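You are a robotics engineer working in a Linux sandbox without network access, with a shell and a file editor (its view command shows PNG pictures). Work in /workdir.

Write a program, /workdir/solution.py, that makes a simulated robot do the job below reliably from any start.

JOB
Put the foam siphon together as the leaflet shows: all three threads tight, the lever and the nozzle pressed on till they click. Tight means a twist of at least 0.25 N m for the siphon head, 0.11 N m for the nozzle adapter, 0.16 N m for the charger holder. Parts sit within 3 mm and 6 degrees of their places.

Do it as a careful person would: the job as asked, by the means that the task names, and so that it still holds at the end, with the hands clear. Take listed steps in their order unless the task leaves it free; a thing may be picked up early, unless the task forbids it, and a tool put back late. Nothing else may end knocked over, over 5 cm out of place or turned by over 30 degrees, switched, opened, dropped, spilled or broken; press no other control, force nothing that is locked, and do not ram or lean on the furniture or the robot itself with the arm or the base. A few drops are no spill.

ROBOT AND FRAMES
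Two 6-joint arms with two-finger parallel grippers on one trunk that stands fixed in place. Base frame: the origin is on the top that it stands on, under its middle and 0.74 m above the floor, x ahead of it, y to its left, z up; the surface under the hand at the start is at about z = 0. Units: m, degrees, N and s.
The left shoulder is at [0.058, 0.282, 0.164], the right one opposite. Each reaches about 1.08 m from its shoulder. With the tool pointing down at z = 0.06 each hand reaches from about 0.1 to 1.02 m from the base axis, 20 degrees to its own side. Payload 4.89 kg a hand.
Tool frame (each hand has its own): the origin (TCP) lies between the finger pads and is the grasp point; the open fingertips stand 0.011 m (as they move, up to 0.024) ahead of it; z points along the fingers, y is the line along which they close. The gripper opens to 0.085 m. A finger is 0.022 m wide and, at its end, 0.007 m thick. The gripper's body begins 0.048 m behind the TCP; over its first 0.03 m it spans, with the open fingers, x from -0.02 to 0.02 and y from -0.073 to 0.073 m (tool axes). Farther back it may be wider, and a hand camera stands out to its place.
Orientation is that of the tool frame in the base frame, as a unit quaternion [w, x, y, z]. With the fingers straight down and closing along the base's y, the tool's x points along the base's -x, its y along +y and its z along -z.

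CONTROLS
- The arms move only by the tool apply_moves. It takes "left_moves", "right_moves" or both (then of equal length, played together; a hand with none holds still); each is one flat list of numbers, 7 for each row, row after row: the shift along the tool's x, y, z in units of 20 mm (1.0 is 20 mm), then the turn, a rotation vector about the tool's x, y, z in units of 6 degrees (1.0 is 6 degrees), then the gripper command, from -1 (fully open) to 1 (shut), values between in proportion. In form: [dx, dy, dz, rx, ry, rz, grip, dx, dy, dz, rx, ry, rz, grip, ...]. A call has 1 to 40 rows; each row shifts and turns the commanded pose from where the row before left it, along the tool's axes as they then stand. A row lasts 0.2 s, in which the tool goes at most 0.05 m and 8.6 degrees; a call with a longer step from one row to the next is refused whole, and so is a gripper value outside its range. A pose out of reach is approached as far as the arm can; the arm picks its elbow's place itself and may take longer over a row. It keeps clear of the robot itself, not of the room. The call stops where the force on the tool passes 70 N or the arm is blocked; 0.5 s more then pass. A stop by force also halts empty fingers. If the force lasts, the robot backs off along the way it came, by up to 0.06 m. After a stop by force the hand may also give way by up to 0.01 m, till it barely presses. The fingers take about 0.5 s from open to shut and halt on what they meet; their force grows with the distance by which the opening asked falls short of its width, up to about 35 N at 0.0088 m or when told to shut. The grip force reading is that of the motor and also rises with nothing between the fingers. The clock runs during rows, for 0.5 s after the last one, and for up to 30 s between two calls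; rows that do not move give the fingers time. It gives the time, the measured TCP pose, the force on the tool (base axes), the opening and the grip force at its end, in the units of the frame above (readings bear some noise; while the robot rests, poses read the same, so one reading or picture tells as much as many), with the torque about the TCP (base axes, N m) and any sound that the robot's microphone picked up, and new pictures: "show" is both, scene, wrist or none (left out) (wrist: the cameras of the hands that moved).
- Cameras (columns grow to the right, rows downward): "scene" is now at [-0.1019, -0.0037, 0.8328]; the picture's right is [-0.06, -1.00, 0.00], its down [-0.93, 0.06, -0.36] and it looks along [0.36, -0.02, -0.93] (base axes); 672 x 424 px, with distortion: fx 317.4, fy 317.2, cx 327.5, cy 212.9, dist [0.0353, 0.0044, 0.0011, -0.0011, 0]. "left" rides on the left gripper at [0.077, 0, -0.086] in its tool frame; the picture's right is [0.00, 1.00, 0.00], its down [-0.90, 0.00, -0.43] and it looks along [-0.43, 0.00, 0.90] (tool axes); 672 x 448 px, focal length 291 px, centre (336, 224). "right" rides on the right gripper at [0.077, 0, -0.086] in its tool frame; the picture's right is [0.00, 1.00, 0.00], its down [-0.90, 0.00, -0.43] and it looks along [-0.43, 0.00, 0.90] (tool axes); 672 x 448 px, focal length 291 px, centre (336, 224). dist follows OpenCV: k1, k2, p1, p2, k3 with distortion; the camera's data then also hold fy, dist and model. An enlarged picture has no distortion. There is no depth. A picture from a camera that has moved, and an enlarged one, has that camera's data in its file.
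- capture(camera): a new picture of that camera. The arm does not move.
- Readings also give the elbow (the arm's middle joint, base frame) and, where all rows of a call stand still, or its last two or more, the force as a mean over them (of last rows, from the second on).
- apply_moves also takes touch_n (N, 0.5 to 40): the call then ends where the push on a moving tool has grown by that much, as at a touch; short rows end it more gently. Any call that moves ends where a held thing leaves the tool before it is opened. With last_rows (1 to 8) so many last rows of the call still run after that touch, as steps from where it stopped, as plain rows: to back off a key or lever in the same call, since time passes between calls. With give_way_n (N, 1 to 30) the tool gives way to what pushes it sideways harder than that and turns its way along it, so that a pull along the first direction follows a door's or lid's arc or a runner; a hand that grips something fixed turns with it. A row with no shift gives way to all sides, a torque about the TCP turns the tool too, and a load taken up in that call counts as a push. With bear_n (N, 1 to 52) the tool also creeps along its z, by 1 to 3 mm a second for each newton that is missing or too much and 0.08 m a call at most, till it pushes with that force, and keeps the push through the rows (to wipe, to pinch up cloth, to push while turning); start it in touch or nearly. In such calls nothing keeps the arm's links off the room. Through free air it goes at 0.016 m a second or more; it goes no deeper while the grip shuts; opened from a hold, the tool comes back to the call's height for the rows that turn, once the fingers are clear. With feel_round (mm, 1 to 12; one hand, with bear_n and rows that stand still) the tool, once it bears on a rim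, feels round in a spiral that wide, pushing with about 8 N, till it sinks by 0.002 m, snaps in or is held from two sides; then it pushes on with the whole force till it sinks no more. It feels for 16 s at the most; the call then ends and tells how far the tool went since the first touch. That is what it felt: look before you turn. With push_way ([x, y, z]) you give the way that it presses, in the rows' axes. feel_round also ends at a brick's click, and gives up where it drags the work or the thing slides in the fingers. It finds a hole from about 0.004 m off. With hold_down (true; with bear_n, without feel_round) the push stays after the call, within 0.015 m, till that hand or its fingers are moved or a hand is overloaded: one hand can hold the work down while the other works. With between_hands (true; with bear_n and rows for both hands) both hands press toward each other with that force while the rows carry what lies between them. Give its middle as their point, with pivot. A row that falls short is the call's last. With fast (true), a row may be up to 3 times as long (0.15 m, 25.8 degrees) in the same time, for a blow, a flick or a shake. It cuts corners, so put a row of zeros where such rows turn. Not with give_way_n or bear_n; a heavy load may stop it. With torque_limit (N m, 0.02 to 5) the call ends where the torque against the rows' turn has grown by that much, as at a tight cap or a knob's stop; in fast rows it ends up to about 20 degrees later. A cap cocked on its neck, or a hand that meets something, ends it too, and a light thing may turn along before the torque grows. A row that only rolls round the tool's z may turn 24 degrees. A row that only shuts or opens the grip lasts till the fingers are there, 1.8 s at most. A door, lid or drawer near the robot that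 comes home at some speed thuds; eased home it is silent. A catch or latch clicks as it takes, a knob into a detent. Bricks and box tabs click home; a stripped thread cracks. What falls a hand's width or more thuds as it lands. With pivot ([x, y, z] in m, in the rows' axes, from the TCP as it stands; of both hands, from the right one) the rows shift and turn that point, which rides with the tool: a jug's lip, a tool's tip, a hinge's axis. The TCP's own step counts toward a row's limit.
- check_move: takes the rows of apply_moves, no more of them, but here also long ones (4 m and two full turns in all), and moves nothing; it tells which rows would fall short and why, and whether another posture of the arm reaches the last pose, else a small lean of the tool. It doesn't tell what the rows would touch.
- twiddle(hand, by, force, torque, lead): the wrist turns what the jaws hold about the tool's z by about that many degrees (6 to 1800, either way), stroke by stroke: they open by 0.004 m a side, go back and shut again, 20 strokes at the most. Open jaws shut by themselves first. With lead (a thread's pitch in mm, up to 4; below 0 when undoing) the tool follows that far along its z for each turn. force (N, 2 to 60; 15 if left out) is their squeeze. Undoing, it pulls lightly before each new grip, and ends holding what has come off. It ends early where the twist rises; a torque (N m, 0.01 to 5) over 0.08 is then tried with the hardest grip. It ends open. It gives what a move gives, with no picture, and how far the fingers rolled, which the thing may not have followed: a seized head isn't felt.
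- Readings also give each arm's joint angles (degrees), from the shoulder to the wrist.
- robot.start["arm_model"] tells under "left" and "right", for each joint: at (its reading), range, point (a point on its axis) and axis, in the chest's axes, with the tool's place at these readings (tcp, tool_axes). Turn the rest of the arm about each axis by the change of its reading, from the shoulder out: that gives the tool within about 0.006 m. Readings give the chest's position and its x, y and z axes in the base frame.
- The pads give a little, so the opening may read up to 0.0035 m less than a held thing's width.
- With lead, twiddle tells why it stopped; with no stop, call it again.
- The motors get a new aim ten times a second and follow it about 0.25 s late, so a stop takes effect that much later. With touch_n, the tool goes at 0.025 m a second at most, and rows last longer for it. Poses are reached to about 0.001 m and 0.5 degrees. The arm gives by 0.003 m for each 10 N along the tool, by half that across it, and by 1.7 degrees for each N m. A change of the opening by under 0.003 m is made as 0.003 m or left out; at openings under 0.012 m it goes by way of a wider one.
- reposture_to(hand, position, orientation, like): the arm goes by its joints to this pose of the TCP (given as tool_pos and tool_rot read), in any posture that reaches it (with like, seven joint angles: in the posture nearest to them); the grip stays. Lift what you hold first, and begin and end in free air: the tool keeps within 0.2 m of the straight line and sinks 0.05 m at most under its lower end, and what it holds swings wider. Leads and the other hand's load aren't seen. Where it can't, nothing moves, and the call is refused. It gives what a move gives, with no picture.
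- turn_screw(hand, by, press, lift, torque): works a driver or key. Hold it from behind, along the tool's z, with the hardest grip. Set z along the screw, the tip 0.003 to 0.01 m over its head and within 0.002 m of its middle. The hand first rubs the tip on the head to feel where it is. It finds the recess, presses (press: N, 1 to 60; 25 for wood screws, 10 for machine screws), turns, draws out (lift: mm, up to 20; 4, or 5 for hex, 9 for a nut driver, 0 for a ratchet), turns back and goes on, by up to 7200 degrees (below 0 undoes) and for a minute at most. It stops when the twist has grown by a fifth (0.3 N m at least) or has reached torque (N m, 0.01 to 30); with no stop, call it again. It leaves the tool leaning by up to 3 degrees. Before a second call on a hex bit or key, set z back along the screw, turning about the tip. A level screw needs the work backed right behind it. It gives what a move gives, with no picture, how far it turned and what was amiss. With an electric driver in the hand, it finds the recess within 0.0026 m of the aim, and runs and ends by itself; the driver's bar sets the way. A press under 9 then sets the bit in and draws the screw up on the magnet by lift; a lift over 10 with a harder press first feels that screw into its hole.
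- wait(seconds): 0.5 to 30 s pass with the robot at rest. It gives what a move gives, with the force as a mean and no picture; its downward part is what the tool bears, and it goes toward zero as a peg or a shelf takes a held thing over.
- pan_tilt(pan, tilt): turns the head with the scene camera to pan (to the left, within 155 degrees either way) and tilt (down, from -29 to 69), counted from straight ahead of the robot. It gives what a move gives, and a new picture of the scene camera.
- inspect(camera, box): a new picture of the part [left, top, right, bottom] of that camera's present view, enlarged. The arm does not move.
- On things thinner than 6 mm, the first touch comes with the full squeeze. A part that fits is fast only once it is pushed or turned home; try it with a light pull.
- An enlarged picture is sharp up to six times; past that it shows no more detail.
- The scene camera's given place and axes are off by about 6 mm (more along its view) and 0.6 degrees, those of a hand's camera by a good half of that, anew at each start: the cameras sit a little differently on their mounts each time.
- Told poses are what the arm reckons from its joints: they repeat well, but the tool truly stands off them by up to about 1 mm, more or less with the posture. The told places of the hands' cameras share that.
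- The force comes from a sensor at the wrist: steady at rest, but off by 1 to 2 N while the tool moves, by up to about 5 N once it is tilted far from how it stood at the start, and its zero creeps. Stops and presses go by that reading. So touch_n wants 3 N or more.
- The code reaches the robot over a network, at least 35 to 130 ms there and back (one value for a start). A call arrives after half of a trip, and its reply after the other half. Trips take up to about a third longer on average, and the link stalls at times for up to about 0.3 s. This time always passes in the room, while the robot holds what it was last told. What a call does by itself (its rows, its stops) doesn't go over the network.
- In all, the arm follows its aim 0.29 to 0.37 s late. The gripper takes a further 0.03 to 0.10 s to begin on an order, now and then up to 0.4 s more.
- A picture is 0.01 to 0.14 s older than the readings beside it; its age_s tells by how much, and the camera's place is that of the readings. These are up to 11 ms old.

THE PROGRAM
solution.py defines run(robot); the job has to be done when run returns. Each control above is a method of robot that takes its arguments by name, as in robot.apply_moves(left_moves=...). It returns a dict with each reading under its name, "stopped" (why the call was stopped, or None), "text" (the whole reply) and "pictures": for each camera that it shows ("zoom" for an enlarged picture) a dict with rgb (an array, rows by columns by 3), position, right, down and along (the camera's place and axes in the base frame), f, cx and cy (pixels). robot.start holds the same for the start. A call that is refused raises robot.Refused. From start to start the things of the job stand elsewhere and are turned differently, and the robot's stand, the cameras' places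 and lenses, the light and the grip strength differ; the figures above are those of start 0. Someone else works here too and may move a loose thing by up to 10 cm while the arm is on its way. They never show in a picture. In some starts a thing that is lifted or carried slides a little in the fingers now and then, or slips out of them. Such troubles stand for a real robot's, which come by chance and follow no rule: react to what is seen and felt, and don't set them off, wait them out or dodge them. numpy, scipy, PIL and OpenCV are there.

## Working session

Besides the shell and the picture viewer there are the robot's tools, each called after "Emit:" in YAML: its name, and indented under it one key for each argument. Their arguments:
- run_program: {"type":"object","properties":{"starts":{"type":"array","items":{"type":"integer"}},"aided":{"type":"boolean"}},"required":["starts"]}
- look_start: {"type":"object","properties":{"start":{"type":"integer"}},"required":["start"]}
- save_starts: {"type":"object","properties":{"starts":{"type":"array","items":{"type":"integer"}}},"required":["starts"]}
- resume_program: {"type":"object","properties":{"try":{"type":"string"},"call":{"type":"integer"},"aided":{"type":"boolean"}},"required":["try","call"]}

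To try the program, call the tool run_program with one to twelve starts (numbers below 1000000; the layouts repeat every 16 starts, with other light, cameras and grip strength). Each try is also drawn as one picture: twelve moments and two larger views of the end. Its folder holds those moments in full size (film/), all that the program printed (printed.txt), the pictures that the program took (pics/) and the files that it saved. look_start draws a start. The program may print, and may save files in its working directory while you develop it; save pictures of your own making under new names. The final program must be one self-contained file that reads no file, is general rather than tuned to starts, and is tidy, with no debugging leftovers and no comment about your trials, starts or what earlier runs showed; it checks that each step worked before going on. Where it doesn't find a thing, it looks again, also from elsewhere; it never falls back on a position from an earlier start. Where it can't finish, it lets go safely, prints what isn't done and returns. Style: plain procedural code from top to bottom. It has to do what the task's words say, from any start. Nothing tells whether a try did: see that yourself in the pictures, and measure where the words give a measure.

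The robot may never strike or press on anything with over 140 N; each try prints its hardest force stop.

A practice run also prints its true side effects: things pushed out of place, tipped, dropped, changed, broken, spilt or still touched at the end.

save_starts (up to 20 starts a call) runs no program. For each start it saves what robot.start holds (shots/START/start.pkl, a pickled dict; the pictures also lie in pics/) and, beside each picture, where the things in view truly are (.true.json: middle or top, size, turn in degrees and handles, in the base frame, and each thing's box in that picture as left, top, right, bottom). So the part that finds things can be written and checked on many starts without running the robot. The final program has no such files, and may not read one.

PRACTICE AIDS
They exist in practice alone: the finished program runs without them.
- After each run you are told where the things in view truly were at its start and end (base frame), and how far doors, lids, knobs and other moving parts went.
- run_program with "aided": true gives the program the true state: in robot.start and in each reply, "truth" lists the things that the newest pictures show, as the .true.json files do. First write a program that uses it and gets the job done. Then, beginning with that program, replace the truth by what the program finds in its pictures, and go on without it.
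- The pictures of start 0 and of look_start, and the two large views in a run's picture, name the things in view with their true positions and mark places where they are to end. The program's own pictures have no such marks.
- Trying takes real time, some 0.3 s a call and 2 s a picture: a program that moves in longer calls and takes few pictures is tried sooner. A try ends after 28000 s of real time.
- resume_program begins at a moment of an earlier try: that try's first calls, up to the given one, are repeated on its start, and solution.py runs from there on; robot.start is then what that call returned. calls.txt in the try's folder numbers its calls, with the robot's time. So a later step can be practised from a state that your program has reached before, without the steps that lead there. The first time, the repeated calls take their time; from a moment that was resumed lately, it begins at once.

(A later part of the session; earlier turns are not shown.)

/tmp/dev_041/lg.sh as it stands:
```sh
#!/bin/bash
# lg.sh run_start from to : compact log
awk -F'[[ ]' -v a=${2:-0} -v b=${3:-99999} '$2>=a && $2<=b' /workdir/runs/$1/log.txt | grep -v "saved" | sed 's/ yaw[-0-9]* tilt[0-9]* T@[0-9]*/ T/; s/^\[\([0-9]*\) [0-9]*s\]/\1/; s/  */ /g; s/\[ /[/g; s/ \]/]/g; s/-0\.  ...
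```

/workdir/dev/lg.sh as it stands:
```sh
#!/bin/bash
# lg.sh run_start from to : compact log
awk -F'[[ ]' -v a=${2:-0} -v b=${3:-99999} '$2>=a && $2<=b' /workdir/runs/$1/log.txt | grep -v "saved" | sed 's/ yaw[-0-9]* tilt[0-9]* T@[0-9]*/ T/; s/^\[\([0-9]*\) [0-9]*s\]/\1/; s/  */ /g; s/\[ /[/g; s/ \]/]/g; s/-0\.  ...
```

```bash
cd /workdir; cat dev/p5_look.py dev/p6_find.py
```

```text
# ---------------------------------------------------------------- looking

def look(hand, box=None):
    """A new view from a hand's camera, enlarged to a box of its picture if one is given."""
    if box is None:
        return make_view(hand, W.robot.capture(camera=hand)["pictures"][hand])
    return make_view(hand, W.robot.inspect(camera=hand, box=[int(edge) for edge in box])["pictures"]["zoom"])


def pad_views(hand):
    """Enlarged views of the open finger pads, as seen in the tool frame."""
    views = [look(hand, box) for box in ((130, 250, 310, 410), (362, 250, 542, 410))]
    for view in views:
        view.tool = np.eye(4)
    return views


def true_camera(hand, views):
    """Find how the camera sits on its mount from where it sees the pads. Tells whether they showed clearly."""
    W.mount[hand] = W.told_mount[hand]
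    guesses = [search(PADS, shift(0, 0, z), views, grid(0.001, 0.013, 0.013, 0.001), 0.001)[0] for z in np.arange(-0.015, 0.016, 0.003)]
    fits = [fit(PADS, guess, views, (0.005, 0.005, 0.005, 1, 1, 1), (0.001, 0.0005, 0.00025, 0.00015), None, 0.0005) for guess in guesses]
    pads, agreement = max(fits, key=lambda result: result[1])
    W.mount[hand] = inverse(pads) @ W.told_mount[hand]
    return agreement


# Tints as shares of red and green, how far they may be off, and brightness relative to the table.
TINTS = {"red": (0.70, 0.15, 0.22, 0.08, 1.4), "blue": (0.14, 0.32, 0.07, 0.7, 1.4), "navy": (0.13, 0.28, 0.08, 0.25, 0.7),
         "green": (0.21, 0.53, 0.12, 0.25, 1.5), "gold": (0.50, 0.39, 0.11, 0.15, 1.8), "black": (0.31, 0.32, 0.09, 0, 0.3),
         "dark": (0.33, 0.33, 0.09, 0, 0.62), "white": (0.34, 0.335, 0.04, 1.3, 9), "shiny": (0.34, 0.33, 0.08, 0, 9)}
TABLE_STEP = 0.003
TABLE = np.dstack(np.meshgrid(np.arange(-0.06, 0.6, TABLE_STEP), np.arange(-0.62, 0.6, TABLE_STEP), 0.0))


def balls_of(names):
    return np.vstack([np.zeros((0, 4))] + [moved(W.pose[name], SHAPES[name].balls) for name in names if name in W.pose])


def paint_box(image, view, pose, box, value):
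    corners = project(view, apply(pose, list(itertools.product(*box.T))))
    cv2.fillConvexPoly(image, cv2.convexHull(np.clip(corners, -5000, 5000).astype(np.int32)), value)


def free_map(view, blockers):
    """Where a picture shows neither the robot nor these balls."""
    free = np.ones(view.rgb.shape[:2], np.float32)
    for box in hand_boxes(view.opening)[:-1]:
        paint_box(free, view, view.tool, box + [[-0.001], [0.001]], 0)
    balls = np.vstack([view.robot, blockers])
    depths = apply(inverse(camera_of(view)), balls[:, :3])[:, 2]
    balls, depths = balls[depths > 0.05], depths[depths > 0.05]
    for pixel, radius in zip(project(view, balls[:, :3]).astype(int).tolist(), view.f * balls[:, 3] / depths):
        cv2.circle(free, pixel, int(1.15 * radius + 1), 0, -1)
    return free


def tint_map(view, tint):
    """Where a picture has a tint that is not just that of a rack."""
    racks = tuple(rack for rack in ("black rack", "white rack") if rack in W.pose)
    if (tint, racks) not in view.edges:
        rgb = cv2.GaussianBlur(view.rgb.astype(np.float32), (0, 0), 0.6) / W.table_colour[view.hand] + np.float32(0.03)
        light = rgb.mean(2)
        red, green, off, darkest, brightest = TINTS[tint]
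        found = np.hypot(rgb[..., 0] / 3 / light - red, rgb[..., 1] / 3 / light - green) < off
        found &= (light > darkest) & (light < brightest)
        kernel = np.ones((2 * int(view.f / 200) + 3,) * 2, np.uint8)
        if tint == "shiny":
            glints, streaks = (cv2.morphologyEx(light, way, kernel) for way in (cv2.MORPH_TOPHAT, cv2.MORPH_BLACKHAT))
            found &= (glints > 0.09) | (streaks > 0.12) | (light > 1.9) | (rgb[..., 0] > 1.13 * rgb[..., 2])
        for rack in racks:
            plate = np.zeros(light.shape, np.uint8)
            paint_box(plate, view, W.pose[rack], SHAPES[rack].solids[0].box * 1.02, 1)
            if plate.any():
                ratio = light / np.median(light[plate > 0])
                found &= (plate == 0) | (ratio > 1.3 if rack == "black rack" else np.abs(ratio - 0.98) > 0.09)
        found = found.astype(np.float32)
        view.edges[tint, racks] = cv2.morphologyEx(found, cv2.MORPH_CLOSE, kernel, iterations=2) if tint == "shiny" else found
    return view.edges[tint, racks]


def likely_places(name, views):
    """Places on the table where the views agree on a patch of a thing's tint and size, the best first."""
    shape = SHAPES[name]
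    cells = TABLE + (0, 0, shape.height)
    blockers = balls_of(set(W.pose) - {name})
    tinted, seen = 0, 0.7
    for view in views:
        pixels = project(view, cells)
        free = sample(free_map(view, blockers[blockers[:, 2] > 0.008] + (0, 0, 0, 0.003)), pixels) * in_frame(view, pixels)
        tinted, seen = tinted + free * sample(tint_map(view, shape.tint), pixels), seen + free
    width = max(0.2 * min(shape.size, 0.06 if name in PARTS else 0.2) / TABLE_STEP, 1)
    patch = cv2.GaussianBlur(tinted / seen, (0, 0), width) - cv2.GaussianBlur(tinted / seen, (0, 0), 3 * width)
    peaks = (patch == cv2.dilate(patch, np.ones((2 * int(2 * width) + 1,) * 2))) & (patch > 0.3 * patch.max())
    places = np.c_[cells[peaks], patch[peaks]][np.argsort(-patch[peaks])]
    taken = np.vstack([blockers, MAST] + [(*shoulder(hand)[:2], 0.02, 0.09) for hand in HANDS])
    taken = taken[(taken[:, 2] > 0.008) & ((taken[:, 2] < 0.05) | (taken[:, 0] > 0.4))]
    return places[(cdist(places[:, :2], taken[:, :2]) - taken[:, 3]).min(1) > (name != "gasket") * 0.11 - 0.1]


def on_table(pose):
    return shift(*pose[:2, 3], 0) @ turn("z", heading(pose[:3, 0]))


def past_plates(points):
    """How far points lie outside the racks' plates; below zero on a plate."""
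    past = [(np.abs(apply(inverse(W.pose[rack]), points)[..., :2]) - SHAPES[rack].solids[0].box[1, :2]).max(-1)
            for rack in ("black rack", "white rack") if rack in W.pose]
    return np.min(past, axis=0, initial=1)


def support_height(point):
    """The height of the table, or of the rack's plate, under a point."""
    return PLATE * (past_plates(point) < 0)


def set_down(name, pose):
    """The pose raised or lowered till the thing touches what is under it."""
    under = support_height(middle_of(name, pose))
    if name == "gasket" and "black rack" in W.pose and abs(pose[2, 2]) > 0.98:
        pedestal = W.pose["black rack"] @ SHAPES["black rack"].solids[3].pose
        under = 0.02 if np.linalg.norm(pedestal[:2, 3] - pose[:2, 3]) < 0.016 else under
    return raised(pose, under - apply(pose, SHAPES[name].corners)[:, 2].min())


def settled(name, pose):
    """A measured pose made exact, if it is all but one in which the thing rests."""
    middle = middle_of(name, pose)
    for rest in SHAPES[name].rests:
        up = pose[:3, :3] @ rest[2, :3]
        if angle(up, UP) < 3.5:
            level = set_down(name, shift(*middle) @ twist(np.r_[0, 0, 0, np.cross(up, UP)]) @ shift(*-middle) @ pose)
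            return level if abs(middle_of(name, level)[2] - middle[2]) < 0.003 else pose
    return pose


def resting_poses(name, place, rest):
    """The poses in which a thing may rest on one of its sides at a place."""
    shape = SHAPES[name]
    round_on_end = len(shape.solids) == 1 and shape.solids[0].profile is not None and abs(rest[2, 2]) > 0.99
    yaws = [0] if round_on_end else np.arange(0, 360, 15 if name in PARTS else 6)
    return [set_down(name, shift(*place) @ turn("z", yaw) @ rest @ shift(*-shape.middle)) for yaw in yaws]


def middle_of(name, pose=None):
    return apply(W.pose[name] if pose is None else pose, SHAPES[name].middle)


def clearest(views, point, blockers, count):
    """The views that show a point from nearest by."""
    def shows(view):
        eye, to_tool = camera_of(view)[:3, 3], inverse(view.tool)
        return (in_frame(view, project(view, point), 15)
                and not behind_balls(np.vstack([blockers, view.robot]), point[None], eye)[0]
                and not behind_boxes(hand_boxes(view.opening)[:-1], apply(to_tool, point[None]), apply(to_tool, eye))[0])
    return sorted(filter(shows, views), key=lambda view: np.linalg.norm(camera_of(view)[:3, 3] - point) / view.f)[:count]


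def tint_share(name, pose, views):
    """How much of a thing at this pose would have its tint."""
    points = moved(pose, SHAPES[name].balls)[None, :, :3]
    return np.mean([sample(tint_map(view, SHAPES[name].tint), project(view, points)).mean() for view in views])


def poses_at(name, place, views, rests, reach):
    """The poses near a place in which a thing matches the views best, each with its merit."""
    shape, blockers = SHAPES[name], balls_of(set(PARTS) - {name})
    views = clearest(views, place, blockers, 5 if name in PARTS else 8)
    if len(views) < 1 + (name in PARTS):
        return []
    step = reach / 8
    found = [search(shape, pose, views, grid(step, reach, reach), step, blockers, shape.tint)
             for rest in rests for pose in resting_poses(name, place, rest)]
    fits = []
    for pose, _ in sorted(found, key=lambda guess: -guess[1])[:6]:
        pose, _ = search(shape, pose, views, grid(0.002, 0.004, 0.004, 0.008 if name in PARTS else 0), 0.002, blockers, shape.tint)
        spread = (0.004, 0.004, 0.004, 8, 8, 8) if name in PARTS else (0.01, 0.01, 0.0002, 0.1, 0.1, 5)
        pose, agreement = fit(shape, pose, views, spread, (0.004, 0.003, 0.002, 0.0015), blockers, shape.size / 25)
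        fits.append((pose, agreement * min(1, 1.25 * tint_share(name, pose, views))))
    return sorted(fits, key=lambda result: -result[1])


def find_leaflet(views):
    """The leaflet stands beyond the parts and faces the robot."""
    shape, blockers = SHAPES["leaflet"], np.zeros((0, 4))
    views = [view for view in views if camera_of(view)[0, 3] > 0.24]
    found = [search(shape, shift(0.58, y, 0) @ turn("z", yaw), views, grid(0.006, 0.09, 0.06), 0.006, blockers)
             for y in np.arange(-0.24, 0.37, 0.12) for yaw in range(-120, -59, 3)]
    fits = [fit(shape, pose, views, (0.01, 0.01, 0.0002, 0.1, 0.1, 3), (0.008, 0.005, 0.003), blockers, 0.008)
            for pose, _ in sorted(found, key=lambda guess: -guess[1])[:4]]
    return max(fits, key=lambda result: result[1])[0]


# ---------------------------------------------------------------- finding things

# Where the left hand looks over the table from (x, y, yaw, pitch); the right hand mirrors it.
LOOKOUTS = ((0.33, 0.10, 0, 0), (0.36, -0.10, -90, 0), (0.30, -0.30, -90, 0), (0.20, -0.12, -180, 0),
            (0.22, -0.20, -135, -20), (0.36, 0.06, -180, 0))
MORE_LOOKOUTS = ((0.33, -0.05, 30, 0), (0.40, 0.30, -45, 0), (0.36, 0.30, 45, 0), (0.33, 0.25, 150, 0))


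def lookouts(hand, places=LOOKOUTS):
    """Bring a hand to each of its lookouts in turn, with the other arm out of the way."""
    park(OTHER[hand])
    for x, y, yaw, pitch in places:
        pose = shift(x, SIDE[hand] * y, travel_height()) @ turn("z", SIDE[hand] * yaw) @ turn("y", -pitch) @ DOWN
        if reached(hand, pose):
            yield pose


def candidates(name, views, rests):
    """Poses that a thing may have by these views, the likeliest first."""
    reach = 0.024 if name in ("gasket", "bottle") else 0.016 if name in PARTS else 0.04
    found = []
    for place in likely_places(name, views)[:4]:
        best = poses_at(name, place[:3], views, rests, reach)[:1]
        found += [(merit + 0.5 * place[3], pose) for pose, merit in best]
        if best and best[0][1] > 0.6:
            break
    return [pose for _, pose in sorted(found, key=lambda result: -result[0])]


def survey():
    """Set both cameras true and find all that stands on the table."""
    for hand in HANDS:
        straight(hand, raised(W.tool[hand], max(0.01, 0.36 - W.tool[hand][2, 3])))
    park("left" if W.tool["left"][1, 3] + W.tool["right"][1, 3] > 0 else "right")
    views = []
    for hand in HANDS:
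        own, pads = [], []
        for _ in lookouts(hand):
            own.append(look(hand))
            pads += pad_views(hand) if len(own) in (2, 4) else []
        true_camera(hand, pads)
        W.table_colour[hand] = np.median([view.rgb[:270:4, ::4] for view in own], (0, 1, 2)).astype(np.float32)
        views += own
    W.pose["leaflet"] = on_table(find_leaflet(views))
    for name in ("blue rack", "black rack", "white rack", "bottle", "gasket", "nozzle", "charger", "holder", "head",
                 "sieve", "lever", "valve", "adapter"):
        for pose in candidates(name, views, SHAPES[name].rests[:3 if name == "lever" else 1])[:1]:
            W.pose[name] = settled(name, pose) if name in SEATS else on_table(pose)
            if name == "blue rack":
                W.pose["soda gun"] = shift(*pose[:3, 3]) @ turn("z", -90)


def zoom(hand, balls, margin):
    """An enlarged view of these balls and a margin round them."""
    lens = W.lens[hand]
    local = apply(inverse(W.tool[hand] @ W.mount[hand]), balls[:, :3])
    pixels = (lens["cx"], lens["cy"]) + lens["f"] * local[:, :2] / local[:, 2:]
    widths = lens["f"] * (balls[:, 3:] + margin) / local[:, 2:]
    frame = np.array(lens["rgb"].shape[1::-1])
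    low, high = np.clip((pixels - widths).min(0), 0, frame), np.clip((pixels + widths).max(0), 0, frame)
    half = frame * np.clip(((high - low) / frame).max(), 1 / 6, 1) / 2
    middle = np.clip((low + high) / 2, half, frame - half)
    return look(hand, (*(middle - half), *(middle + half)))


def by_effort(hand, poses):
    """The poses that an arm reaches, the nearest to its posture first."""
    postures = [(joints_for(hand, pose), pose) for pose in poses]
    efforts = [(np.abs(q - W.q[hand]) @ JOINT_WEIGHTS, pose) for q, pose in postures if q is not None]
    return [pose for _, pose in sorted(efforts, key=lambda item: item[0])]


def view_from(hand, target, distance, tilts, earlier=(), apart=45):
    """Bring a camera to where it sees the target's balls freely, and from another side than before. Tells whether it could."""
    point = target[:, :3].mean(0)
    aim = apply(W.mount[hand], distance * unit(np.array([0, -0.16, 1])))
    balls, load = obstacles(hand), load_of(hand)
    blockers = balls[(cdist(balls[:, :3], target[:, :3]) - target[:, 3]).min(1) > 0.001]
    poses = by_effort(hand, [shift(*point) @ turn("z", yaw) @ turn("x", roll) @ turn("y", -tilt) @ DOWN @ shift(*-aim)
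                             for yaw in range(0, 360, 20) for roll in (0, 25, -25) for tilt in tilts])

    def is_fit(pose, most_hidden, least_apart):
        eye = (pose @ W.mount[hand])[:3, 3]
        return (all(angle(eye - point, camera_of(view)[:3, 3] - point) >= least_apart for view in earlier)
                and behind_balls(blockers, target[:, :3], eye).mean() < most_hidden
                and room(hand, pose, W.opening[hand], balls, load) > 0.015)

    for demands in ((0.02, apart), (0.25, 0.6 * apart), (0.5, 0.4 * apart), (1.1, 0.4 * apart)):
        fitting = (pose for pose in poses if is_fit(pose, *demands))
        if any(reached(hand, pose) for pose in itertools.islice(fitting, 0, 12, 4)):
            return True
    return False


FINE = (0.002, 0.0012, 0.0007, 0.0004, 0.0003)
NOTHING = np.zeros((0, 4))


def seen_closely(hand, name):
    """Measure a part from two sides, where it is thought to be. Tells whether it is there."""
    shape, blockers = SHAPES[name], balls_of(set(W.pose) - {name})
    views = []
    while len(views) < 2:
        if not view_from(hand, balls_of([name]), 0.17, (0, 15, 30), views):
            return False
        views.append(zoom(hand, balls_of([name]), 0.02))
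    guesses = [pose for pose, _ in poses_at(name, middle_of(name), views, shape.rests, 0.01)]
    guesses.append(search(shape, W.pose[name], views, grid(0.002, 0.008, 0.008, 0.008), 0.002, blockers)[0])
    fits = [fit(shape, pose, views, (0.003, 0.003, 0.003, 8, 8, 8), (0.003, *FINE[:3]), blockers) for pose in guesses]
    fits = [(pose, agreement * min(1, tint_share(name, pose, views) / 0.4)) for pose, agreement in fits]
    pose, agreement = max(fits, key=lambda result: result[1])
    if agreement > 0.45:
        W.pose[name] = settled(name, pose)
    note("close", name, np.round(sorted(a for _, a in fits)[::-1], 2), views=views)  #D
    return agreement > 0.45


def hunt(name):
    """Look over the whole table for a lost thing, from ever more places. Gives the poses that it may have."""
    views, tried = [], []
    last_seen = W.pose[name][1, 3] if name in W.pose else 0
    for places, hand in itertools.product((LOOKOUTS, MORE_LOOKOUTS), sorted(HANDS, key=lambda hand: SIDE[hand] * last_seen)):
        views += [look(hand) for _ in lookouts(hand, places)]
        for pose in candidates(name, views, SHAPES[name].rests)[:2 if len(views) <= len(LOOKOUTS) else 4]:
            if all(np.linalg.norm(middle_of(name, pose) - place) > 0.005 for place in tried):
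                tried.append(middle_of(name, pose))
                yield hand, pose
```

```bash
cd /workdir; cat dev/p7_grasp.py; cat dev/dbg.py
```

```text
# ---------------------------------------------------------------- picking up and handing over

def pinch(frames, width, past, most_lean=180):
    """Places for the fingers: they close on a width (mm) along a frame's y and reach this far past its origin."""
    return SimpleNamespace(frames=frames, width=width / 1000, past=past / 1000, most_lean=most_lean)


def flat_pinch(frame, width, past):
    return pinch([frame, frame @ turn("z", 180)], width, past)


def round_pinch(height, width, past, aside=0.0, most_lean=180):
    frames = [turn("z", spin) @ shift(0, aside / 1000, height / 1000) for spin in range(0, 360, 10)]
    return pinch(frames, width, past, most_lean)


def end_pinch(length, past):
    return flat_pinch(shift(0, 0, length / 2000) @ ON_SIDE, length, past)


# The soft gasket stays round when it is taken by its wall. On its peg, only a light grip round it fits.
BY_WALL = round_pinch(2.5, 10.3, 2.5, aside=16.9, most_lean=0)
LIGHTLY = round_pinch(2.5, 44.2, 12.5)
# A part is put in by its first pinch, from above. From any other, it is handed over to the one before.
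PINCHES = {
    "bottle": [],
    "sieve": [round_pinch(33, 30, 5), round_pinch(6, 32, 8)],
    "gasket": [BY_WALL],
    "head": [round_pinch(28, 58, 12), round_pinch(0, 58, 5)],
    "valve": [round_pinch(20, 12.2, 4.5), round_pinch(1, 7, 4)],
    "adapter": [round_pinch(20, 20.8, 6), round_pinch(3, 20.8, 7)],
    "lever": [flat_pinch(shift(0, -0.005, 0.01) @ turn("z", 90), 16, 6),
              flat_pinch(SHAPES["lever"].solids[1].pose @ shift(0, -0.034, 0) @ turn("y", 90) @ turn("z", 90), 4.2, 6.5),
              flat_pinch(shift(0, 0, 0.008) @ turn("z", 90), 16, 5)],
    "charger": [round_pinch(50, 17.8, 10), round_pinch(24, 17.8, 7)],
    "holder": [round_pinch(50, 30, 10), round_pinch(20, 30, 10)],
    "nozzle": [round_pinch(26, 16, 8), round_pinch(4, 16, 6)]}
# A part that can't be taken so where it is, is first moved to a free place, by any of those pinches or by these.
MOVING_PINCHES = {
    "bottle": [round_pinch(138, 45, 7.5), round_pinch(85, 58, 10)],
    "gasket": [LIGHTLY],
    "valve": [end_pinch(24, 4)],
    "adapter": [end_pinch(36, 7)],
    "lever": [end_pinch(16, 6)],
    "charger": [end_pinch(65, 6)],
    "holder": [end_pinch(60, 10)],
    "nozzle": [end_pinch(42, 6)]}
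MOVE_ONLY = -1
FINGER_ROOM = 0.011
BACK = shift(0, 0, -0.06)


def grasps(place, level):
    """The poses of the tool, in a part's frame, for a pinch."""
    leans = range(-180, 180, 15) if level else (0, 15, -15, 30, -30)
    rolls = (0, 10, -10) if level == MOVE_ONLY and len(place.frames) == 2 else (0,)
    return [frame @ turn("y", lean) @ turn("x", roll) @ DOWN @ shift(0, 0, place.past - fingertip(place.width))
            for lean in leans if abs(lean) <= place.most_lean for frame in place.frames for roll in rolls]


def hand_edges(opening):
    """Points along the edges of a hand's boxes, as balls."""
    shares = np.array([np.roll((share, a, b), k) for share in np.linspace(0, 1, 8)
                       for a, b, k in itertools.product((0, 1), (0, 1), range(3))])
    boxes = hand_boxes(opening)
    points = (boxes[:, :1] + shares * (boxes[:, 1:] - boxes[:, :1])).reshape(-1, 3)
    return np.c_[points, np.zeros(len(points))]


def next_grasps(name, level, grasp):
    """How the other hand can take over a part that is held by a grasp at this level, the roomiest ways first."""
    giving, taking = PINCHES[name][level], PINCHES[name][level - 1]
    held = np.vstack([moved(grasp, hand_edges(giving.width + FINGER_ROOM)), SHAPES[name].balls - (0, 0, 0, 0.001)])
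    boxes, found = hand_boxes(taking.width + FINGER_ROOM), []
    for other in grasps(taking, level - 1):
        if 55 < angle(grasp[:3, 2], other[:3, 2]) < 140:
            gap = min(gap_to_boxes(boxes, other @ shift(0, 0, -back), held).min() for back in (0, 0.015))
            lean = min(angle(other[:3, 2], side * taking.frames[0][:3, 2]) for side in (1, -1))
            found += [(min(gap, 0.005) - 0.0001 * lean, other)] if gap > 0.002 else []
    return [other for _, other in sorted(found, key=lambda item: -item[0])]


def lack_of_height(tool, width, margin=0.0):
    """How far the open fingers, widened by a margin, would dip into the table or a rack's plate."""
    across = np.array([width / 2 - margin, (width + FINGER_ROOM) / 2 + 0.006 + margin])
    tips = np.array(list(itertools.product((-0.011, 0, 0.011), [*across, *-across], fingertip(width) - np.array([0, 0.01]))))
    return max(support_height(wide) - tip[2] for tip, wide in zip(apply(tool, tips), apply(tool, tips * (1 + margin / 0.011, 1, 1))))


def above_support(tool, width, gap=0.0015):
    """The pose raised, if need be, till the fingertips clear what is under them."""
    return raised(tool, max(lack_of_height(tool, width) + gap, 0))


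def ways_to_pick(name, takers):
    """Hand, level, pinch and grasp for each way to pick a part up as it lies and get it to one of the takers, the best first."""
    pose = W.pose[name]
    own = moved(pose, SHAPES[name].balls) - (0, 0, 0, 0.003)
    balls = {hand: np.vstack([obstacles(hand, [name], PARKED), own]) for hand in HANDS}
    for level, places in [(level, [place]) for level, place in enumerate(PINCHES[name])] \
            + [(MOVE_ONLY, PINCHES[name] + MOVING_PINCHES.get(name, []))]:
        hands = HANDS if level == MOVE_ONLY else [OTHER[hand] if level % 2 else hand for hand in takers]
        ways = []
        for place, grasp in ((place, grasp) for place in places for grasp in grasps(place, level)):
            tool = pose @ grasp
            lean = angle(tool[:3, 2], -UP)
            if lean > (62 if level == MOVE_ONLY else 48) or abs(tool[2, 1]) > (0.4 if level == 0 else 0.2):
                continue
            tool = above_support(tool, place.width)
            lift = tool[2, 3] - (pose @ grasp)[2, 3]
            for hand in hands if place.past + lift * tool[2, 2] > min(0.002, place.past - 0.0016) and lift < 0.012 else ():
                gap = min(room(hand, tool @ way, place.width + FINGER_ROOM, balls[hand]) for way in (np.eye(4), BACK))
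                if gap > 0.001:
                    q = joints_for(hand, tool)
                    cost = lean + 3000 * lift + 4000 * max(lack_of_height(tool, place.width, 0.004), 0) - 8000 * min(gap, 0.004)
                    cost += 0.03 * abs(q[5]) + 0.1 * abs(q[2] - 95) + 0.02 * abs(q[0] - W.q[hand][0])
                    ways.append((cost + 12 * min(W.tries, 3) * W.dice.random(), hand, place, inverse(pose) @ tool))
        for _, hand, place, grasp in sorted(ways, key=lambda way: way[0]):
            if level < 1 or next_grasps(name, level, grasp):
                yield hand, level, place, grasp


def joined(poses, covers=()):
    """One shape made of several parts at these poses, of which some may only be covers."""
    solids = {name: [SimpleNamespace(**{**vars(solid), "pose": pose @ solid.pose}) for solid in SHAPES[name].solids]
              for name, pose in poses.items()}
    return shape(*[solid for name in poses if name not in covers for solid in solids[name]],
                 covers=[solid for name in covers for solid in solids[name]])


def check_load(hand):
    """See that the load is still in the fingers, and follow it if it has slid down or swung between them."""
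    name = W.held[hand]
    pads = shift(0, 0, fingertip(W.opening[hand]) - 0.005) @ turn("y", -37)  # with z along the camera's line of sight
    load = joined({name: inverse(pads) @ W.grip[hand]})
    view = zoom(hand, moved(W.tool[hand] @ pads, load.balls), 0.012)
    frame = view.tool @ pads
    pose, agreement = fit(load, frame, [view], (0.0002, 0.0003, 0.0001, 0.3, 0.3, 0.3), FINE[1:], NOTHING, 0.0008)
    slides = np.arange(-0.006, 0.016, 0.001)[:, None] * (frame[2, 1] * frame[:3, 1] - UP)
    guesses = sorted((search(load, frame @ turn("y", swing), [view], slides, 0.001, NOTHING) for swing in range(-40, 41, 8)),
                     key=lambda guess: -guess[1])
    loose = 4 if name == "gasket" else 0.5
    fits = [fit(load, guess, [view], (0.002, 0.0004, 0.0002, loose, 4, loose), FINE, NOTHING, 0.0008)
            for guess in [frame] + [guess for guess, _ in guesses[:3]]]
    slid = max(fits, key=lambda result: result[1])
    note("load", name, round(agreement, 2), round(slid[1], 2), mm(pads @ inverse(frame) @ slid[0] @ inverse(pads)), views=[view])  #D
    if slid[1] > agreement + 0.12:
        pose, agreement = slid
    if agreement < 0.3 or W.opening[hand] < 0.002:
        W.held[hand], W.pose[name] = None, set_down(name, W.pose[name])
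        raise Trouble(f"the {name} has left the fingers")
    W.grip[hand] = inverse(view.tool) @ pose @ inverse(pads) @ W.grip[hand]
    W.pose[name] = W.tool[hand] @ W.grip[hand]


def squeeze_lightly(hand, width):
    """Close the fingers just so far that they hold a soft ring, which would twist out of a firm grip."""
    asked = width - 0.001
    for tries in range(8):
        if tries:
            set_fingers(hand, width + 0.004)
        force = set_fingers(hand, asked)[hand + "_gripper_force"]
        note("light", asked, force, W.opening[hand])  #D
        if 0.6 < force < 2.2 or W.opening[hand] < width - 0.004:
            return
        asked += np.clip((force - 1.3) / 5000, -0.0002, 0.001)


def close_on(hand, name, place, grasp):
    """Shut the fingers on a part, which centres it between them."""
    if place is LIGHTLY:
        squeeze_lightly(hand, place.width)
    else:
        set_fingers(hand, 0)
    if not -0.004 < W.opening[hand] - place.width < 0.003:
        raise Trouble(f"the fingers closed to {W.opening[hand]:.3f} m on the {name}")
    grip = inverse(W.tool[hand]) @ W.pose[name]
    W.held[hand], W.grip[hand] = name, shift(0, -(grip @ grasp)[1, 3], 0) @ grip


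def let_go(hand, width=FINGER_ROOM):
    """Open the fingers a little and draw the hand back."""
    W.held[hand] = None
    set_fingers(hand, min(W.opening[hand] + width, FULL_OPENING))
    straight(hand, W.tool[hand] @ BACK)


def reach_in(hand, goal, distance=0.03):
    """Go along the fingers to a pose, the last of the way ready to stop at a touch."""
    straight(hand, goal @ shift(0, 0, -distance))
    straight(hand, goal, touch_n=5)
    if miss(W.tool[hand], goal)[0] > 0.002:
        note("met", mm(inverse(goal) @ W.tool[hand]), W.q[hand], W.reply[hand + "_contact_force"], extra())  #D
        straight(hand, W.tool[hand] @ BACK)
        raise Trouble(f"the {hand} hand met something on its way in")


def pick(hand, name, place, grasp):
    set_fingers(hand, place.width + FINGER_ROOM)
    travel(hand, W.pose[name] @ grasp @ BACK)
    frame = shift(*middle_of(name))
    pose, agreement = fit(joined({name: inverse(frame) @ W.pose[name]}), frame, [zoom(hand, balls_of([name]), 0.01)],
                          (0.0015, 0.0015, 0.0001, 0.1, 0.1, 2), FINE, balls_of(set(W.pose) - {name}))
    note("hover", name, round(agreement, 2), mm(inverse(frame) @ pose), views=[D.last])  #D
    if agreement < 0.33:
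        raise Trouble(f"the {name} is no longer where it was")
    W.pose[name] = pose @ inverse(frame) @ W.pose[name]
    reach_in(hand, W.pose[name] @ grasp)
    if place is BY_WALL:
        straight(hand, W.tool[hand] @ shift(0, 0, 0.0025), 0.0005, touch_n=3)
    close_on(hand, name, place, grasp)
    straight(hand, W.tool[hand] @ BACK, 0.04)
    check_load(hand)


def ways_to_meet(giver, grasp, opening):
    """Poses for the giver's tool at which the other hand can take its load by this grasp, the lowest first."""
    taker, name = OTHER[giver], W.held[giver]
    giving = inverse(W.grip[giver])
    frame = shift(*SHAPES[name].middle)
    frame[:3, 1], frame[:3, 2] = unit(giving[:3, 2] - grasp[:3, 2]), -unit(giving[:3, 2] + grasp[:3, 2])
    frame[:3, 0] = np.cross(frame[:3, 1], frame[:3, 2])
    for height in np.linspace(0.1, 0.4, 500):
        x, y, yaw, lean, tip = W.dice.uniform(-1, 1, 5) * (0.11, 0.22, 50, 35, 15) + (0.33, 0, 90 + 90 * SIDE[giver], 0, 0)
        pose = shift(x, y, height) @ turn("z", yaw) @ turn("y", lean) @ turn("x", tip) @ inverse(frame)
        tools = {giver: pose @ giving, taker: pose @ grasp}
        q = {hand: [joints_for(hand, tools[hand] @ way) for way in (np.eye(4), BACK)] for hand in HANDS}
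        if all(a is not None and b is not None and np.abs(a - b).max() < 20 for a, b in q.values()):
            if all(clearance(hand, q[hand][1], opening, obstacles(hand, [name], q[OTHER[hand]][0])) > 0.003
                   and clearance(hand, q[hand][0], opening, obstacles(hand, [name], PARKED)) > 0.02 for hand in HANDS):
                yield tools[giver]


def meet(giver, level):
    """Bring the giver's load in front of the other hand. Gives the grasp by which that can take it."""
    taker, name = OTHER[giver], W.held[giver]
    for grasp in next_grasps(name, level, inverse(W.grip[giver]))[:24:2]:
        for tool in itertools.islice(ways_to_meet(giver, grasp, W.asked[taker]), 2):
            if reached(giver, tool) and reached(taker, W.pose[name] @ grasp @ BACK):
                return grasp
    raise Trouble(f"no way to hand the {name} over")


def hand_over(giver, level):
    """Pass a load to the other hand, once both cameras have seen how it sits."""
    taker, name = OTHER[giver], W.held[giver]
    place = PINCHES[name][level - 1]
    set_fingers(taker, place.width + FINGER_ROOM)
    for _ in range(3):
        grasp = meet(giver, level)
        expected = W.pose[name]
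        check_load(giver)
        views = [zoom(hand, balls_of([name]), 0.01) for hand in (taker, giver)]
        pose, agreement = fit(SHAPES[name], W.pose[name], views, (0.003, 0.003, 0.003, 4, 4, 4), (0.003, 0.002, 0.0012), NOTHING)
        note("meet", name, round(agreement, 2), mm(inverse(expected) @ pose), views=views)  #D
        if agreement < 0.55:
            break
        pose, _ = fit(SHAPES[name], pose, views[:1], (0.0004, 0.0004, 0.0004, 0.1, 0.1, 0.1), FINE[1:], NOTHING)
        W.pose[name], W.grip[giver] = pose, inverse(W.tool[giver]) @ pose
        if np.linalg.norm(middle_of(name) - middle_of(name, expected)) < 0.0025:
            reach_in(taker, pose @ grasp, 0.035)
            close_on(taker, name, place, grasp)
            let_go(giver)
            return check_load(taker)
    raise Trouble(f"the {name} doesn't sit still in the fingers")


def things_about(name):
    """All that stands round a part, as balls, but for the racks' plates."""
    things = np.vstack([MAST, balls_of(set(W.pose) - {name})] + [(*shoulder(arm)[:2], 0.02, 0.08) for arm in HANDS])
    return things[~is_plate(things)]


def free_spots(name, near, enough, keep_clear=NOTHING):
    """Spots for a part, the best first: with enough room round them, more beside tall things, and near a point."""
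    things = np.vstack([things_about(name), keep_clear] + [(*shoulder(arm), 0.18) for arm in HANDS])
    spots = grid(0.02, 0.14, 0.32) + (0.32, 0, 0)
    free = (cdist(spots[:, :2], things[:, :2]) - things[:, 3] - 0.08 * (things[:, 2] > 0.07)).min(1, initial=enough)
    free = np.minimum(free, np.abs(past_plates(spots)) + 0.005 if name == "gasket" else past_plates(spots))
    return spots[np.argsort(0.1 * np.linalg.norm(spots[:, :2] - near[:2], axis=1) - free)[:20]]


def lay_down(hand, spots=None):
    """Put the load down at the first of these spots that the hand can get to."""
    name, grasp = W.held[hand], inverse(W.grip[hand])
    rest = ON_FOOT if name == "bottle" else min(SHAPES[name].rests, key=lambda rest: (rest @ grasp)[2, 2])
    spots = free_spots(name, middle_of(name), 0.04 if name == "gasket" else 0.06) if spots is None else spots
    for drop, spot in itertools.product((0, 0.005), spots):
        poses = [set_down(name, shift(*spot) @ turn("z", yaw) @ rest @ shift(*-SHAPES[name].middle)) for yaw in range(0, 360, 30)]
        for tool in by_effort(hand, [raised(above_support(pose @ grasp, W.opening[hand], 0.0005), drop) for pose in poses]):
            if room(hand, tool, W.opening[hand] + FINGER_ROOM, obstacles(hand)) > 0.002 and reached(hand, tool @ BACK):
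                straight(hand, tool @ shift(0, 0, -0.02))
                straight(hand, raised(tool, -0.001), 0.002, touch_n=4)
                note("laid", name, spot)  #D
                let_go(hand)
                W.pose[name] = set_down(name, W.pose[name])
                return
    raise Trouble(f"no room to lay the {name} down")


def locate(name, takers):
    """Find out just how a part lies, hunting for it if it isn't where it was."""
    if name in W.pose:
        nearest = next(ways_to_pick(name, takers), ("left" if W.pose[name][1, 3] > 0 else "right",))[0]
        for hand in (nearest, OTHER[nearest]):
            park(OTHER[hand])
            set_fingers(hand, FULL_OPENING)
            if seen_closely(hand, name):
                return
    for hand, W.pose[name] in hunt(name):
        if seen_closely(hand, name):
            return
    W.pose.pop(name, None)
    raise Trouble(f"the {name} is nowhere to be seen")


def ways_out(name):
    """Shifts by which a part can slide over what it lies on, those to the most room first."""
    own, things = balls_of([name]), things_about(name)
    things = things[cdist(things[:, :3], own[:, :3]).min(1) < 0.3]
    on_plate = past_plates(middle_of(name)) < 0

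    def gap(way):
        to_things = (cdist(own[:, :3] + way, things[:, :3]) - own[:, 3:] - things[:, 3]).min(initial=1)
        return to_things if on_plate else min(to_things, (past_plates(own[:, :3] + way) - own[:, 3]).min())

    least = min(gap(0 * UP), 0) - 0.001
    ways = np.array([length * turn("z", yaw)[:3, 0] for yaw in range(0, 360, 15) for length in (0.03, 0.05, 0.08)])
    spots = middle_of(name) + ways
    free = (cdist(spots[:, :2], things[:, :2]) - things[:, 3] - 0.03 * (things[:, 2] > 0.07)).min(1, initial=0.06)
    costs = 0.1 * np.linalg.norm(spots - (0.3, 0, 0), axis=1) - np.minimum(free, np.abs(past_plates(spots)) + 0.01)
    return [way for way in ways[np.argsort(costs)] if all(gap(share * way) > least for share in np.linspace(0.1, 1, 10))]


def catches(name):
    """Poses and openings at which closing fingers would somehow catch a part, those that catch the most of it first."""
    own, found = balls_of([name]), []
    radius, reach = own[:, 3], 0.008 if name == "gasket" else FULL_OPENING
    for _ in range(4000):
        yaw, lean, roll, aside = W.dice.uniform(-1, 1, 4) * (180, 60, 20, 0.009)
        tool = shift(*W.dice.choice(own)[:3]) @ turn("z", yaw) @ turn("y", lean) @ turn("x", roll) @ DOWN @ shift(aside, 0, -0.015)
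        x, y, _ = apply(inverse(tool), own[:, :3]).T
        amid = (np.abs(x) < 0.011 + radius) & (np.abs(y) < reach)
        low, high = (y - radius)[amid].min(), (y + radius)[amid].max()
        width = min(high - low, FULL_OPENING - FINGER_ROOM)
        tool = above_support(tool @ shift(0, (low + high) / 2, 0), width, 0.0005)
        x, y, z = apply(inverse(tool), own[:, :3]).T
        caught = amid & (np.abs(x) < 0.01) & (z < fingertip(width) - 0.2 * radius)
        if caught.any():
            found.append((caught.mean() - 0.005 * abs(roll) - 3 * (width - np.ptp(y[caught])), tool, width + 0.008))
    return [way[1:] for way in sorted(found, key=lambda way: -way[0])]


def ways_to_drag(name):
    """Hand, pose, opening and shift for each way to drag a part."""
    own, ways = balls_of([name]) - (0, 0, 0, 0.0005), ways_out(name)[:12]
    balls = {hand: obstacles(hand, [name], PARKED) for hand in HANDS}
    for (tool, opening), hand in itertools.product(catches(name), HANDS):
        if all(room(hand, tool @ way, opening, np.vstack([balls[hand], own])) > 0.0005 for way in (np.eye(4), BACK)):
            clear = (way for way in ways if all(room(hand, shift(*share * way) @ tool @ back, opening, balls[hand]) > 0
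                                                for share, back in ((0.3, np.eye(4)), (0.6, np.eye(4)), (1, np.eye(4)), (1, BACK))))
            yield from ((hand, tool, opening, way) for way in itertools.islice(clear, 1))


def drag(name):
    """Take a part that can't be picked up where it lies between the fingers anyhow, and drag it into the open."""
    for hand, tool, opening, way in itertools.islice(ways_to_drag(name), 6 * (middle_of(name)[2] < 0.1)):
        park(OTHER[hand])
        set_fingers(hand, opening)
        if reached(hand, tool @ BACK):
            reach_in(hand, tool)
            set_fingers(hand, 0)
            note("drag", name, hand, round(angle(tool[:3, 2], -UP)), round(opening, 3), W.opening[hand], way)  #D
            straight(hand, shift(*way) @ raised(tool, 0.001), 0.005, touch_n=12)
            W.pose[name] = set_down(name, shift(*(W.tool[hand] - tool)[:3, 3]) @ W.pose[name])
            return let_go(hand, 0.008)
    W.pose.pop(name)
    raise Trouble(f"no way to take hold of the {name}")


def pick_up(name, takers):
    """Find a part and pick it up in the best way there is. Gives the hand and the level of its pinch."""
    for _ in range(3):
        locate(name, takers)
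        for hand, level, place, grasp in ways_to_pick(name, takers):
            note("way", hand, level, round(angle((W.pose[name] @ grasp)[:3, 2], -UP)), round(place.width * 1000))  #D
            park(OTHER[hand])
            pick(hand, name, place, grasp)
            return hand, level
        drag(name)
    raise Trouble(f"the {name} can't be got into the open")


def fetch(name, takers):
    """Get a part by its first pinch into the hand of one of the takers."""
    hand, level = pick_up(name, takers)
    if level == MOVE_ONLY:
        lay_down(hand)
        hand, level = pick_up(name, takers)
    if level == MOVE_ONLY:
        raise Trouble(f"the {name} can't be got into a fit grip")
    for level in range(level, 0, -1):
        hand_over(hand, level)
        hand = OTHER[hand]


# ---- development harness
import pickle, time, os, traceback
cv2.setNumThreads(1)
np.set_printoptions(precision=4, suppress=True, linewidth=200)
NAMES={'bottle':'siphon bottle','sieve':'infusion sieve','gasket':'head gasket','head':'siphon head','valve':'piston valve','adapter':'nozzle adapter','charger':'gas charger','holder':'charger holder','nozzle':'foam nozzle','lever':'siphon lever','black rack':'sieve rack','white rack':'charger rack','blue rack':'valve rack','leaflet':'siphon leaflet'}
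D=SimpleNamespace(n=0,truth={},views=[],t0=time.time(),last=None,log=None,part='',hist=[])
class Proxy:
    def __init__(s,r): s.r=r; s.start=r.start; s.Refused=r.Refused
    def __getattr__(s,k):
        f=getattr(s.r,k)
        def g(**a):
            D.n+=1; r=f(**a)
            for t in r.get('truth',[]) or []:
                old=D.truth.get(t['name']); D.truth[t['name']]=dict(t,call=D.n)
                n=[x for x in NAMES if NAMES[x]==t['name']]
                if old and n and n[0]!=D.part and np.linalg.norm(np.subtract(old['centre'],t['centre']))>.006: log('MOVED',n[0],old['centre'],old['call'],t['centre'],t['tilt'])
            if 'heard' in r: log('HEARD',r['heard'])
            if r.get('stopped') and 'as was asked' not in r['stopped'] and 'amount asked' not in r['stopped']: log('STOP',r['stopped'][:150])
            return r
        return g
def log(*a):
    if D.log is None: D.log=open('log.txt','a',buffering=1)
    print(f"[{D.n} {getattr(W,'reply',{}).get('clock',0):.0f}s]",*a,file=D.log)
def mm(p): return (untwist(p)*[1e3,1e3,1e3,57.3,57.3,57.3]).round(1)
def tr(n):
    t=D.truth.get(NAMES[n])
    return f"{n}:-" if t is None else f"T@{t['call']}{(np.array(t['centre'])*1000).round().astype(int)} yaw{t['yaw']:.0f} tilt{t['tilt']}"
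def me(n): return f"{(middle_of(n)*1000).round(1)} yaw{heading(W.pose[n][:3,0]):.0f} tilt{angle(W.pose[n][:3,2],UP):.0f}"
def extra(r=None):
    r=r or W.reply
    return ' | '.join(l for l in r['text'].split('\n') if not l.startswith(('left_','right_','chest','head pan','clock','left joints','right joints')))[:300]
def note(*a,views=None,quiet=False,save=False):
    if quiet: return
    if a[0] in('start','close'): D.part=a[1]
    n=a[1] if len(a)>1 and isinstance(a[1],str) and a[1] in NAMES else ('head' if 'head' in W.built else 'bottle') if a[0]=='siphon' else None
    log(*a,*([me(n),tr(n)] if n in W.pose and views else []))
    if views: D.views.append((D.n,a[:2],dict(W.pose),list(W.built),dict(W.mount),[SimpleNamespace(**{**vars(v),'edges':{},'rgb':cv2.imencode('.jpg',v.rgb,[1,95])[1]}) for v in views]))
    if save: keep(a[1])
def keep(tag):
    take_in(W.robot.wait(seconds=0.5))
    pickle.dump((D.n,D.truth,{k:v for k,v in vars(W).items() if k not in('robot','reply')}),open(f'state_{tag}.pkl','wb')); log('saved',tag,'real',round(time.time()-D.t0))
def restore(robot,path):
    W.heard,W.holder,W.tries="",None,0
    D.n,D.truth,w=pickle.load(open(path,'rb')); vars(W).update(w); W.robot=Proxy(robot); take_in(robot.start)
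_zoom,_attempt,_run=zoom,attempt,run
def zoom(*a):
    D.last=_zoom(*a); return D.last
def attempt(step,*a):
    try: step(*a)
    except (Trouble,W.robot.Refused) as e:
        log('TROUBLE',step.__name__,e); return False
    return True
def truth_here(h,*names):
    zoom(h,moved(W.tool[h],np.array([[0,0,.02,.04]])),.01); log(*[tr(n) for n in names])
def run(robot):
    try: run1(robot) if 'run1' in globals() else _run(Proxy(robot))
    except BaseException: log(traceback.format_exc()); raise
    finally:
        pickle.dump(D.views,open('views.pkl','wb')); print('calls',D.n,'real',round(time.time()-D.t0))
```

```bash
cd /workdir; W=190 dev/lg.sh 049_start14 0 700 | head -70
```

```text
38 start bottle 0
39 start sieve 0
45 close sieve [0.58 0.57 0.29 0.28 0.26 0.25 0.23] [375.7 145.7 22.6] T[375 146 22] yaw72 tilt19
45 way right 0 7 30
48 hover sieve 0.6 [0 0.1 0 0 0 -1.2] [375.7 145.7 22.6] T[375 146 22] yaw72 tilt19
53 load sieve 0.58 0.58 [-0.3 -0.1 0 0 0.5 0] [381.1 150.6 82.1] T[381 150 81] yaw72 tilt19
53 plan sieve right 60 False
55 siphon 1 0.83 [0.2 0.4 0 -0.1 -0.1 0] [391.1 45.2 73] T[390 45 73] yaw-85 tilt0
59 siphon 2 0.68 [-0.6 -0.3 1 0.1 -0.1 0] [390.5 44.9 73] T[390 45 73] yaw-85 tilt0
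60 load sieve 0.62 0.62 [-0.1 0 0 0.1 0.2 0] [420.1 69 224.2] T[420 70 223] yaw132 tilt1
62 STOP stopped in row 3 (right hand): the held thing left the tool
63 load sieve 0.11 0.19 [9 -0.1 1.9 0.1 -27.9 0] [390.5 44.5 189.9] T[388 44 140] yaw152 tilt0
63 TROUBLE add_part the sieve has left the fingers
64 start sieve 1
84 close sieve [0.13 0.12 0.12 0.12 0.11 0.1 0.09] [-73.5 320.9 22.7] T[388 44 140] yaw152 tilt0
89 close sieve [0.19 0.18 0.18 0.18 0.17 0.14 0.13] [-79.5 90.9 21.5] T[388 44 140] yaw152 tilt0
110 close sieve [0.19 0.17 0.17 0.15 0.15 0.12 0.11] [-80.7 357.5 23.5] T[388 44 140] yaw152 tilt0
119 close sieve [0.24 0.16 0.15 0.15 0.13 0.12 0.08] [-84.1 -260.5 20.2] T[388 44 140] yaw152 tilt0
134 close sieve [0.2 0.14 0.14 0.12 0.11 0.11 0.03] [-80.7 -68.5 25.8] T[388 44 140] yaw152 tilt0
144 TROUBLE add_part the sieve is nowhere to be seen
145 start sieve 2
163 close sieve [0.22 0.15 0.15 0.13 0.13 0.12 0.11] [-79.3 -329.9 23.7] T[388 44 140] yaw152 tilt0
167 close sieve [0.19 0.14 0.14 0.13 0.12 0.12 0.11] [-78.5 -256.5 25.3] T[388 44 140] yaw152 tilt0
185 close sieve [0.19 0.19 0.19 0.17 0.14 0.13 0.12] [-77.9 329.3 29.7] T[388 44 140] yaw152 tilt0
189 close sieve [0.07 0.07 0.06 0.04 0.04 0.04 0] [-80.8 -356.3 23.6] T[388 44 140] yaw152 tilt0
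193 close sieve [0.07 0.06 0.05 0.05 0.05 0.05 0] [-77.4 -261.1 23.4] T[388 44 140] yaw152 tilt0
197 close sieve [0.14 0.11 0.09 0.08 0.07 0.07 0.06] [-84.9 -231.7 19.5] T[388 44 140] yaw152 tilt0
223 close sieve [0.15 0.13 0.13 0.12 0.11 0.1 0.03] [-83.7 -72.1 24.3] T[388 44 140] yaw152 tilt0
223 TROUBLE add_part the sieve is nowhere to be seen
227 start sieve 3
244 close sieve [0.16 0.16 0.15 0.14 0.14 0.12 0.12] [-78.9 -256.3 24.8] T[388 44 140] yaw152 tilt0
248 close sieve [0.26 0.2 0.17 0.16 0.15 0.15 0.14] [-78 -328.9 25.6] T[388 44 140] yaw152 tilt0
268 close sieve [0.15 0.14 0.13 0.11 0.11 0.1 0.1] [-82.9 -303.9 21] T[388 44 140] yaw152 tilt0
273 close sieve [0.28 0.2 0.2 0.14 0.14 0.14 0.1] [-78 328.7 29.6] T[388 44 140] yaw152 tilt0
278 close sieve [0.17 0.14 0.14 0.12 0.1 0.1 0.07] [-84.9 -64.8 23.7] T[388 44 140] yaw152 tilt0
303 close sieve [0.13 0.12 0.12 0.12 0.11 0.11 0.1] [-81.2 -60.8 14.1] T[388 44 140] yaw152 tilt0
303 TROUBLE add_part the sieve is nowhere to be seen
305 start sieve 4
322 close sieve [0.16 0.16 0.16 0.14 0.13 0.12 0.12] [-81.6 -329.8 21.6] T[388 44 140] yaw152 tilt0
343 close sieve [0.2 0.18 0.13 0.13 0.12 0.11 0.1] [-78.2 329.2 29.2] T[388 44 140] yaw152 tilt0
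348 close sieve [0.06 0.06 0.06 0.06 0.05 0.04 0] [-80.3 -355.6 24.3] T[388 44 140] yaw152 tilt0
352 close sieve [0.07 0.06 0.06 0.06 0.05 0.04 0.01] [-83.8 -253.3 19.8] T[388 44 140] yaw152 tilt0
356 close sieve [0.07 0.07 0.07 0.06 0.06 0.06 0.03] [-79 -60.1 15.9] T[388 44 140] yaw152 tilt0
378 TROUBLE add_part the sieve is nowhere to be seen
380 start sieve 5
398 close sieve [0.15 0.15 0.15 0.14 0.14 0.13 0.13] [-80 -329.4 23.4] T[388 44 140] yaw152 tilt0
402 close sieve [0.2 0.18 0.15 0.15 0.14 0.13 0.13] [-80.4 -259.1 22.6] T[388 44 140] yaw152 tilt0
422 close sieve [0.18 0.14 0.12 0.11 0.11 0.1 0.05] [-74.9 327.9 32.2] T[388 44 140] yaw152 tilt0
426 close sieve [0.1 0.09 0.08 0.08 0.08 0.06 0.04] [-67.5 -240.4 31.4] T[388 44 140] yaw152 tilt0
430 close sieve [0.16 0.15 0.15 0.14 0.12 0.11 0.1] [-82.3 -261.7 18] T[388 44 140] yaw152 tilt0
455 close sieve [0.21 0.13 0.12 0.12 0.12 0.11 0.11] [-82.8 -61.6 13.2] T[388 44 140] yaw152 tilt0
455 TROUBLE add_part the sieve is nowhere to be seen
457 start sieve 6
474 close sieve [0.22 0.21 0.18 0.16 0.15 0.14 0.09] [-78.9 -326.6 27.9] T[388 44 140] yaw152 tilt0
495 close sieve [0.17 0.17 0.14 0.13 0.12 0.12 0.11] [-76.1 328.3 31.6] T[388 44 140] yaw152 tilt0
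499 close sieve [0.17 0.17 0.16 0.12 0.12 0.11 0.09] [-80.8 -297.6 17.7] T[388 44 140] yaw152 tilt0
503 close sieve [0.11 0.09 0.08 0.07 0.07 0.06 0.06] [-82.8 -64.8 25.2] T[388 44 140] yaw152 tilt0
528 close sieve [0.13 0.13 0.13 0.12 0.11 0.1 0.1] [-82.6 -62.2 13.6] T[388 44 140] yaw152 tilt0
528 TROUBLE add_part the sieve is nowhere to be seen
530 start sieve 7
547 close sieve [0.26 0.17 0.16 0.15 0.12 0.12 0.12] [-78.6 -328.8 24.6] T[388 44 140] yaw152 tilt0
551 close sieve [0.15 0.13 0.13 0.12 0.12 0.12 0.09] [-73 -254.8 28.7] T[388 44 140] yaw152 tilt0
571 close sieve [0.16 0.14 0.14 0.14 0.14 0.13 0.11] [-78.1 350.2 24.3] T[388 44 140] yaw152 tilt0
576 close sieve [0.12 0.11 0.11 0.1 0.1 0.09 0.08] [-84.3 -264.5 14.7] T[388 44 140] yaw152 tilt0
580 close sieve [0.09 0.08 0.07 0.06 0.06 0.06 0.04] [-82.9 -64.6 25.2] T[388 44 140] yaw152 tilt0
584 close sieve [0.09 0.09 0.08 0.08 0.06 0.05 0] [-74.8 -204 30.5] T[388 44 140] yaw152 tilt0
611 close sieve [0.12 0.12 0.12 0.12 0.12 0.12 0.1] [-83.5 -62.2 12.7] T[388 44 140] yaw152 tilt0
611 TROUBLE add_part the sieve is nowhere to be seen
613 start sieve 8
630 close sieve [0.25 0.18 0.18 0.17 0.16 0.13 0.11] [-76.6 -329.3 25.2] T[388 44 140] yaw152 tilt0
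```

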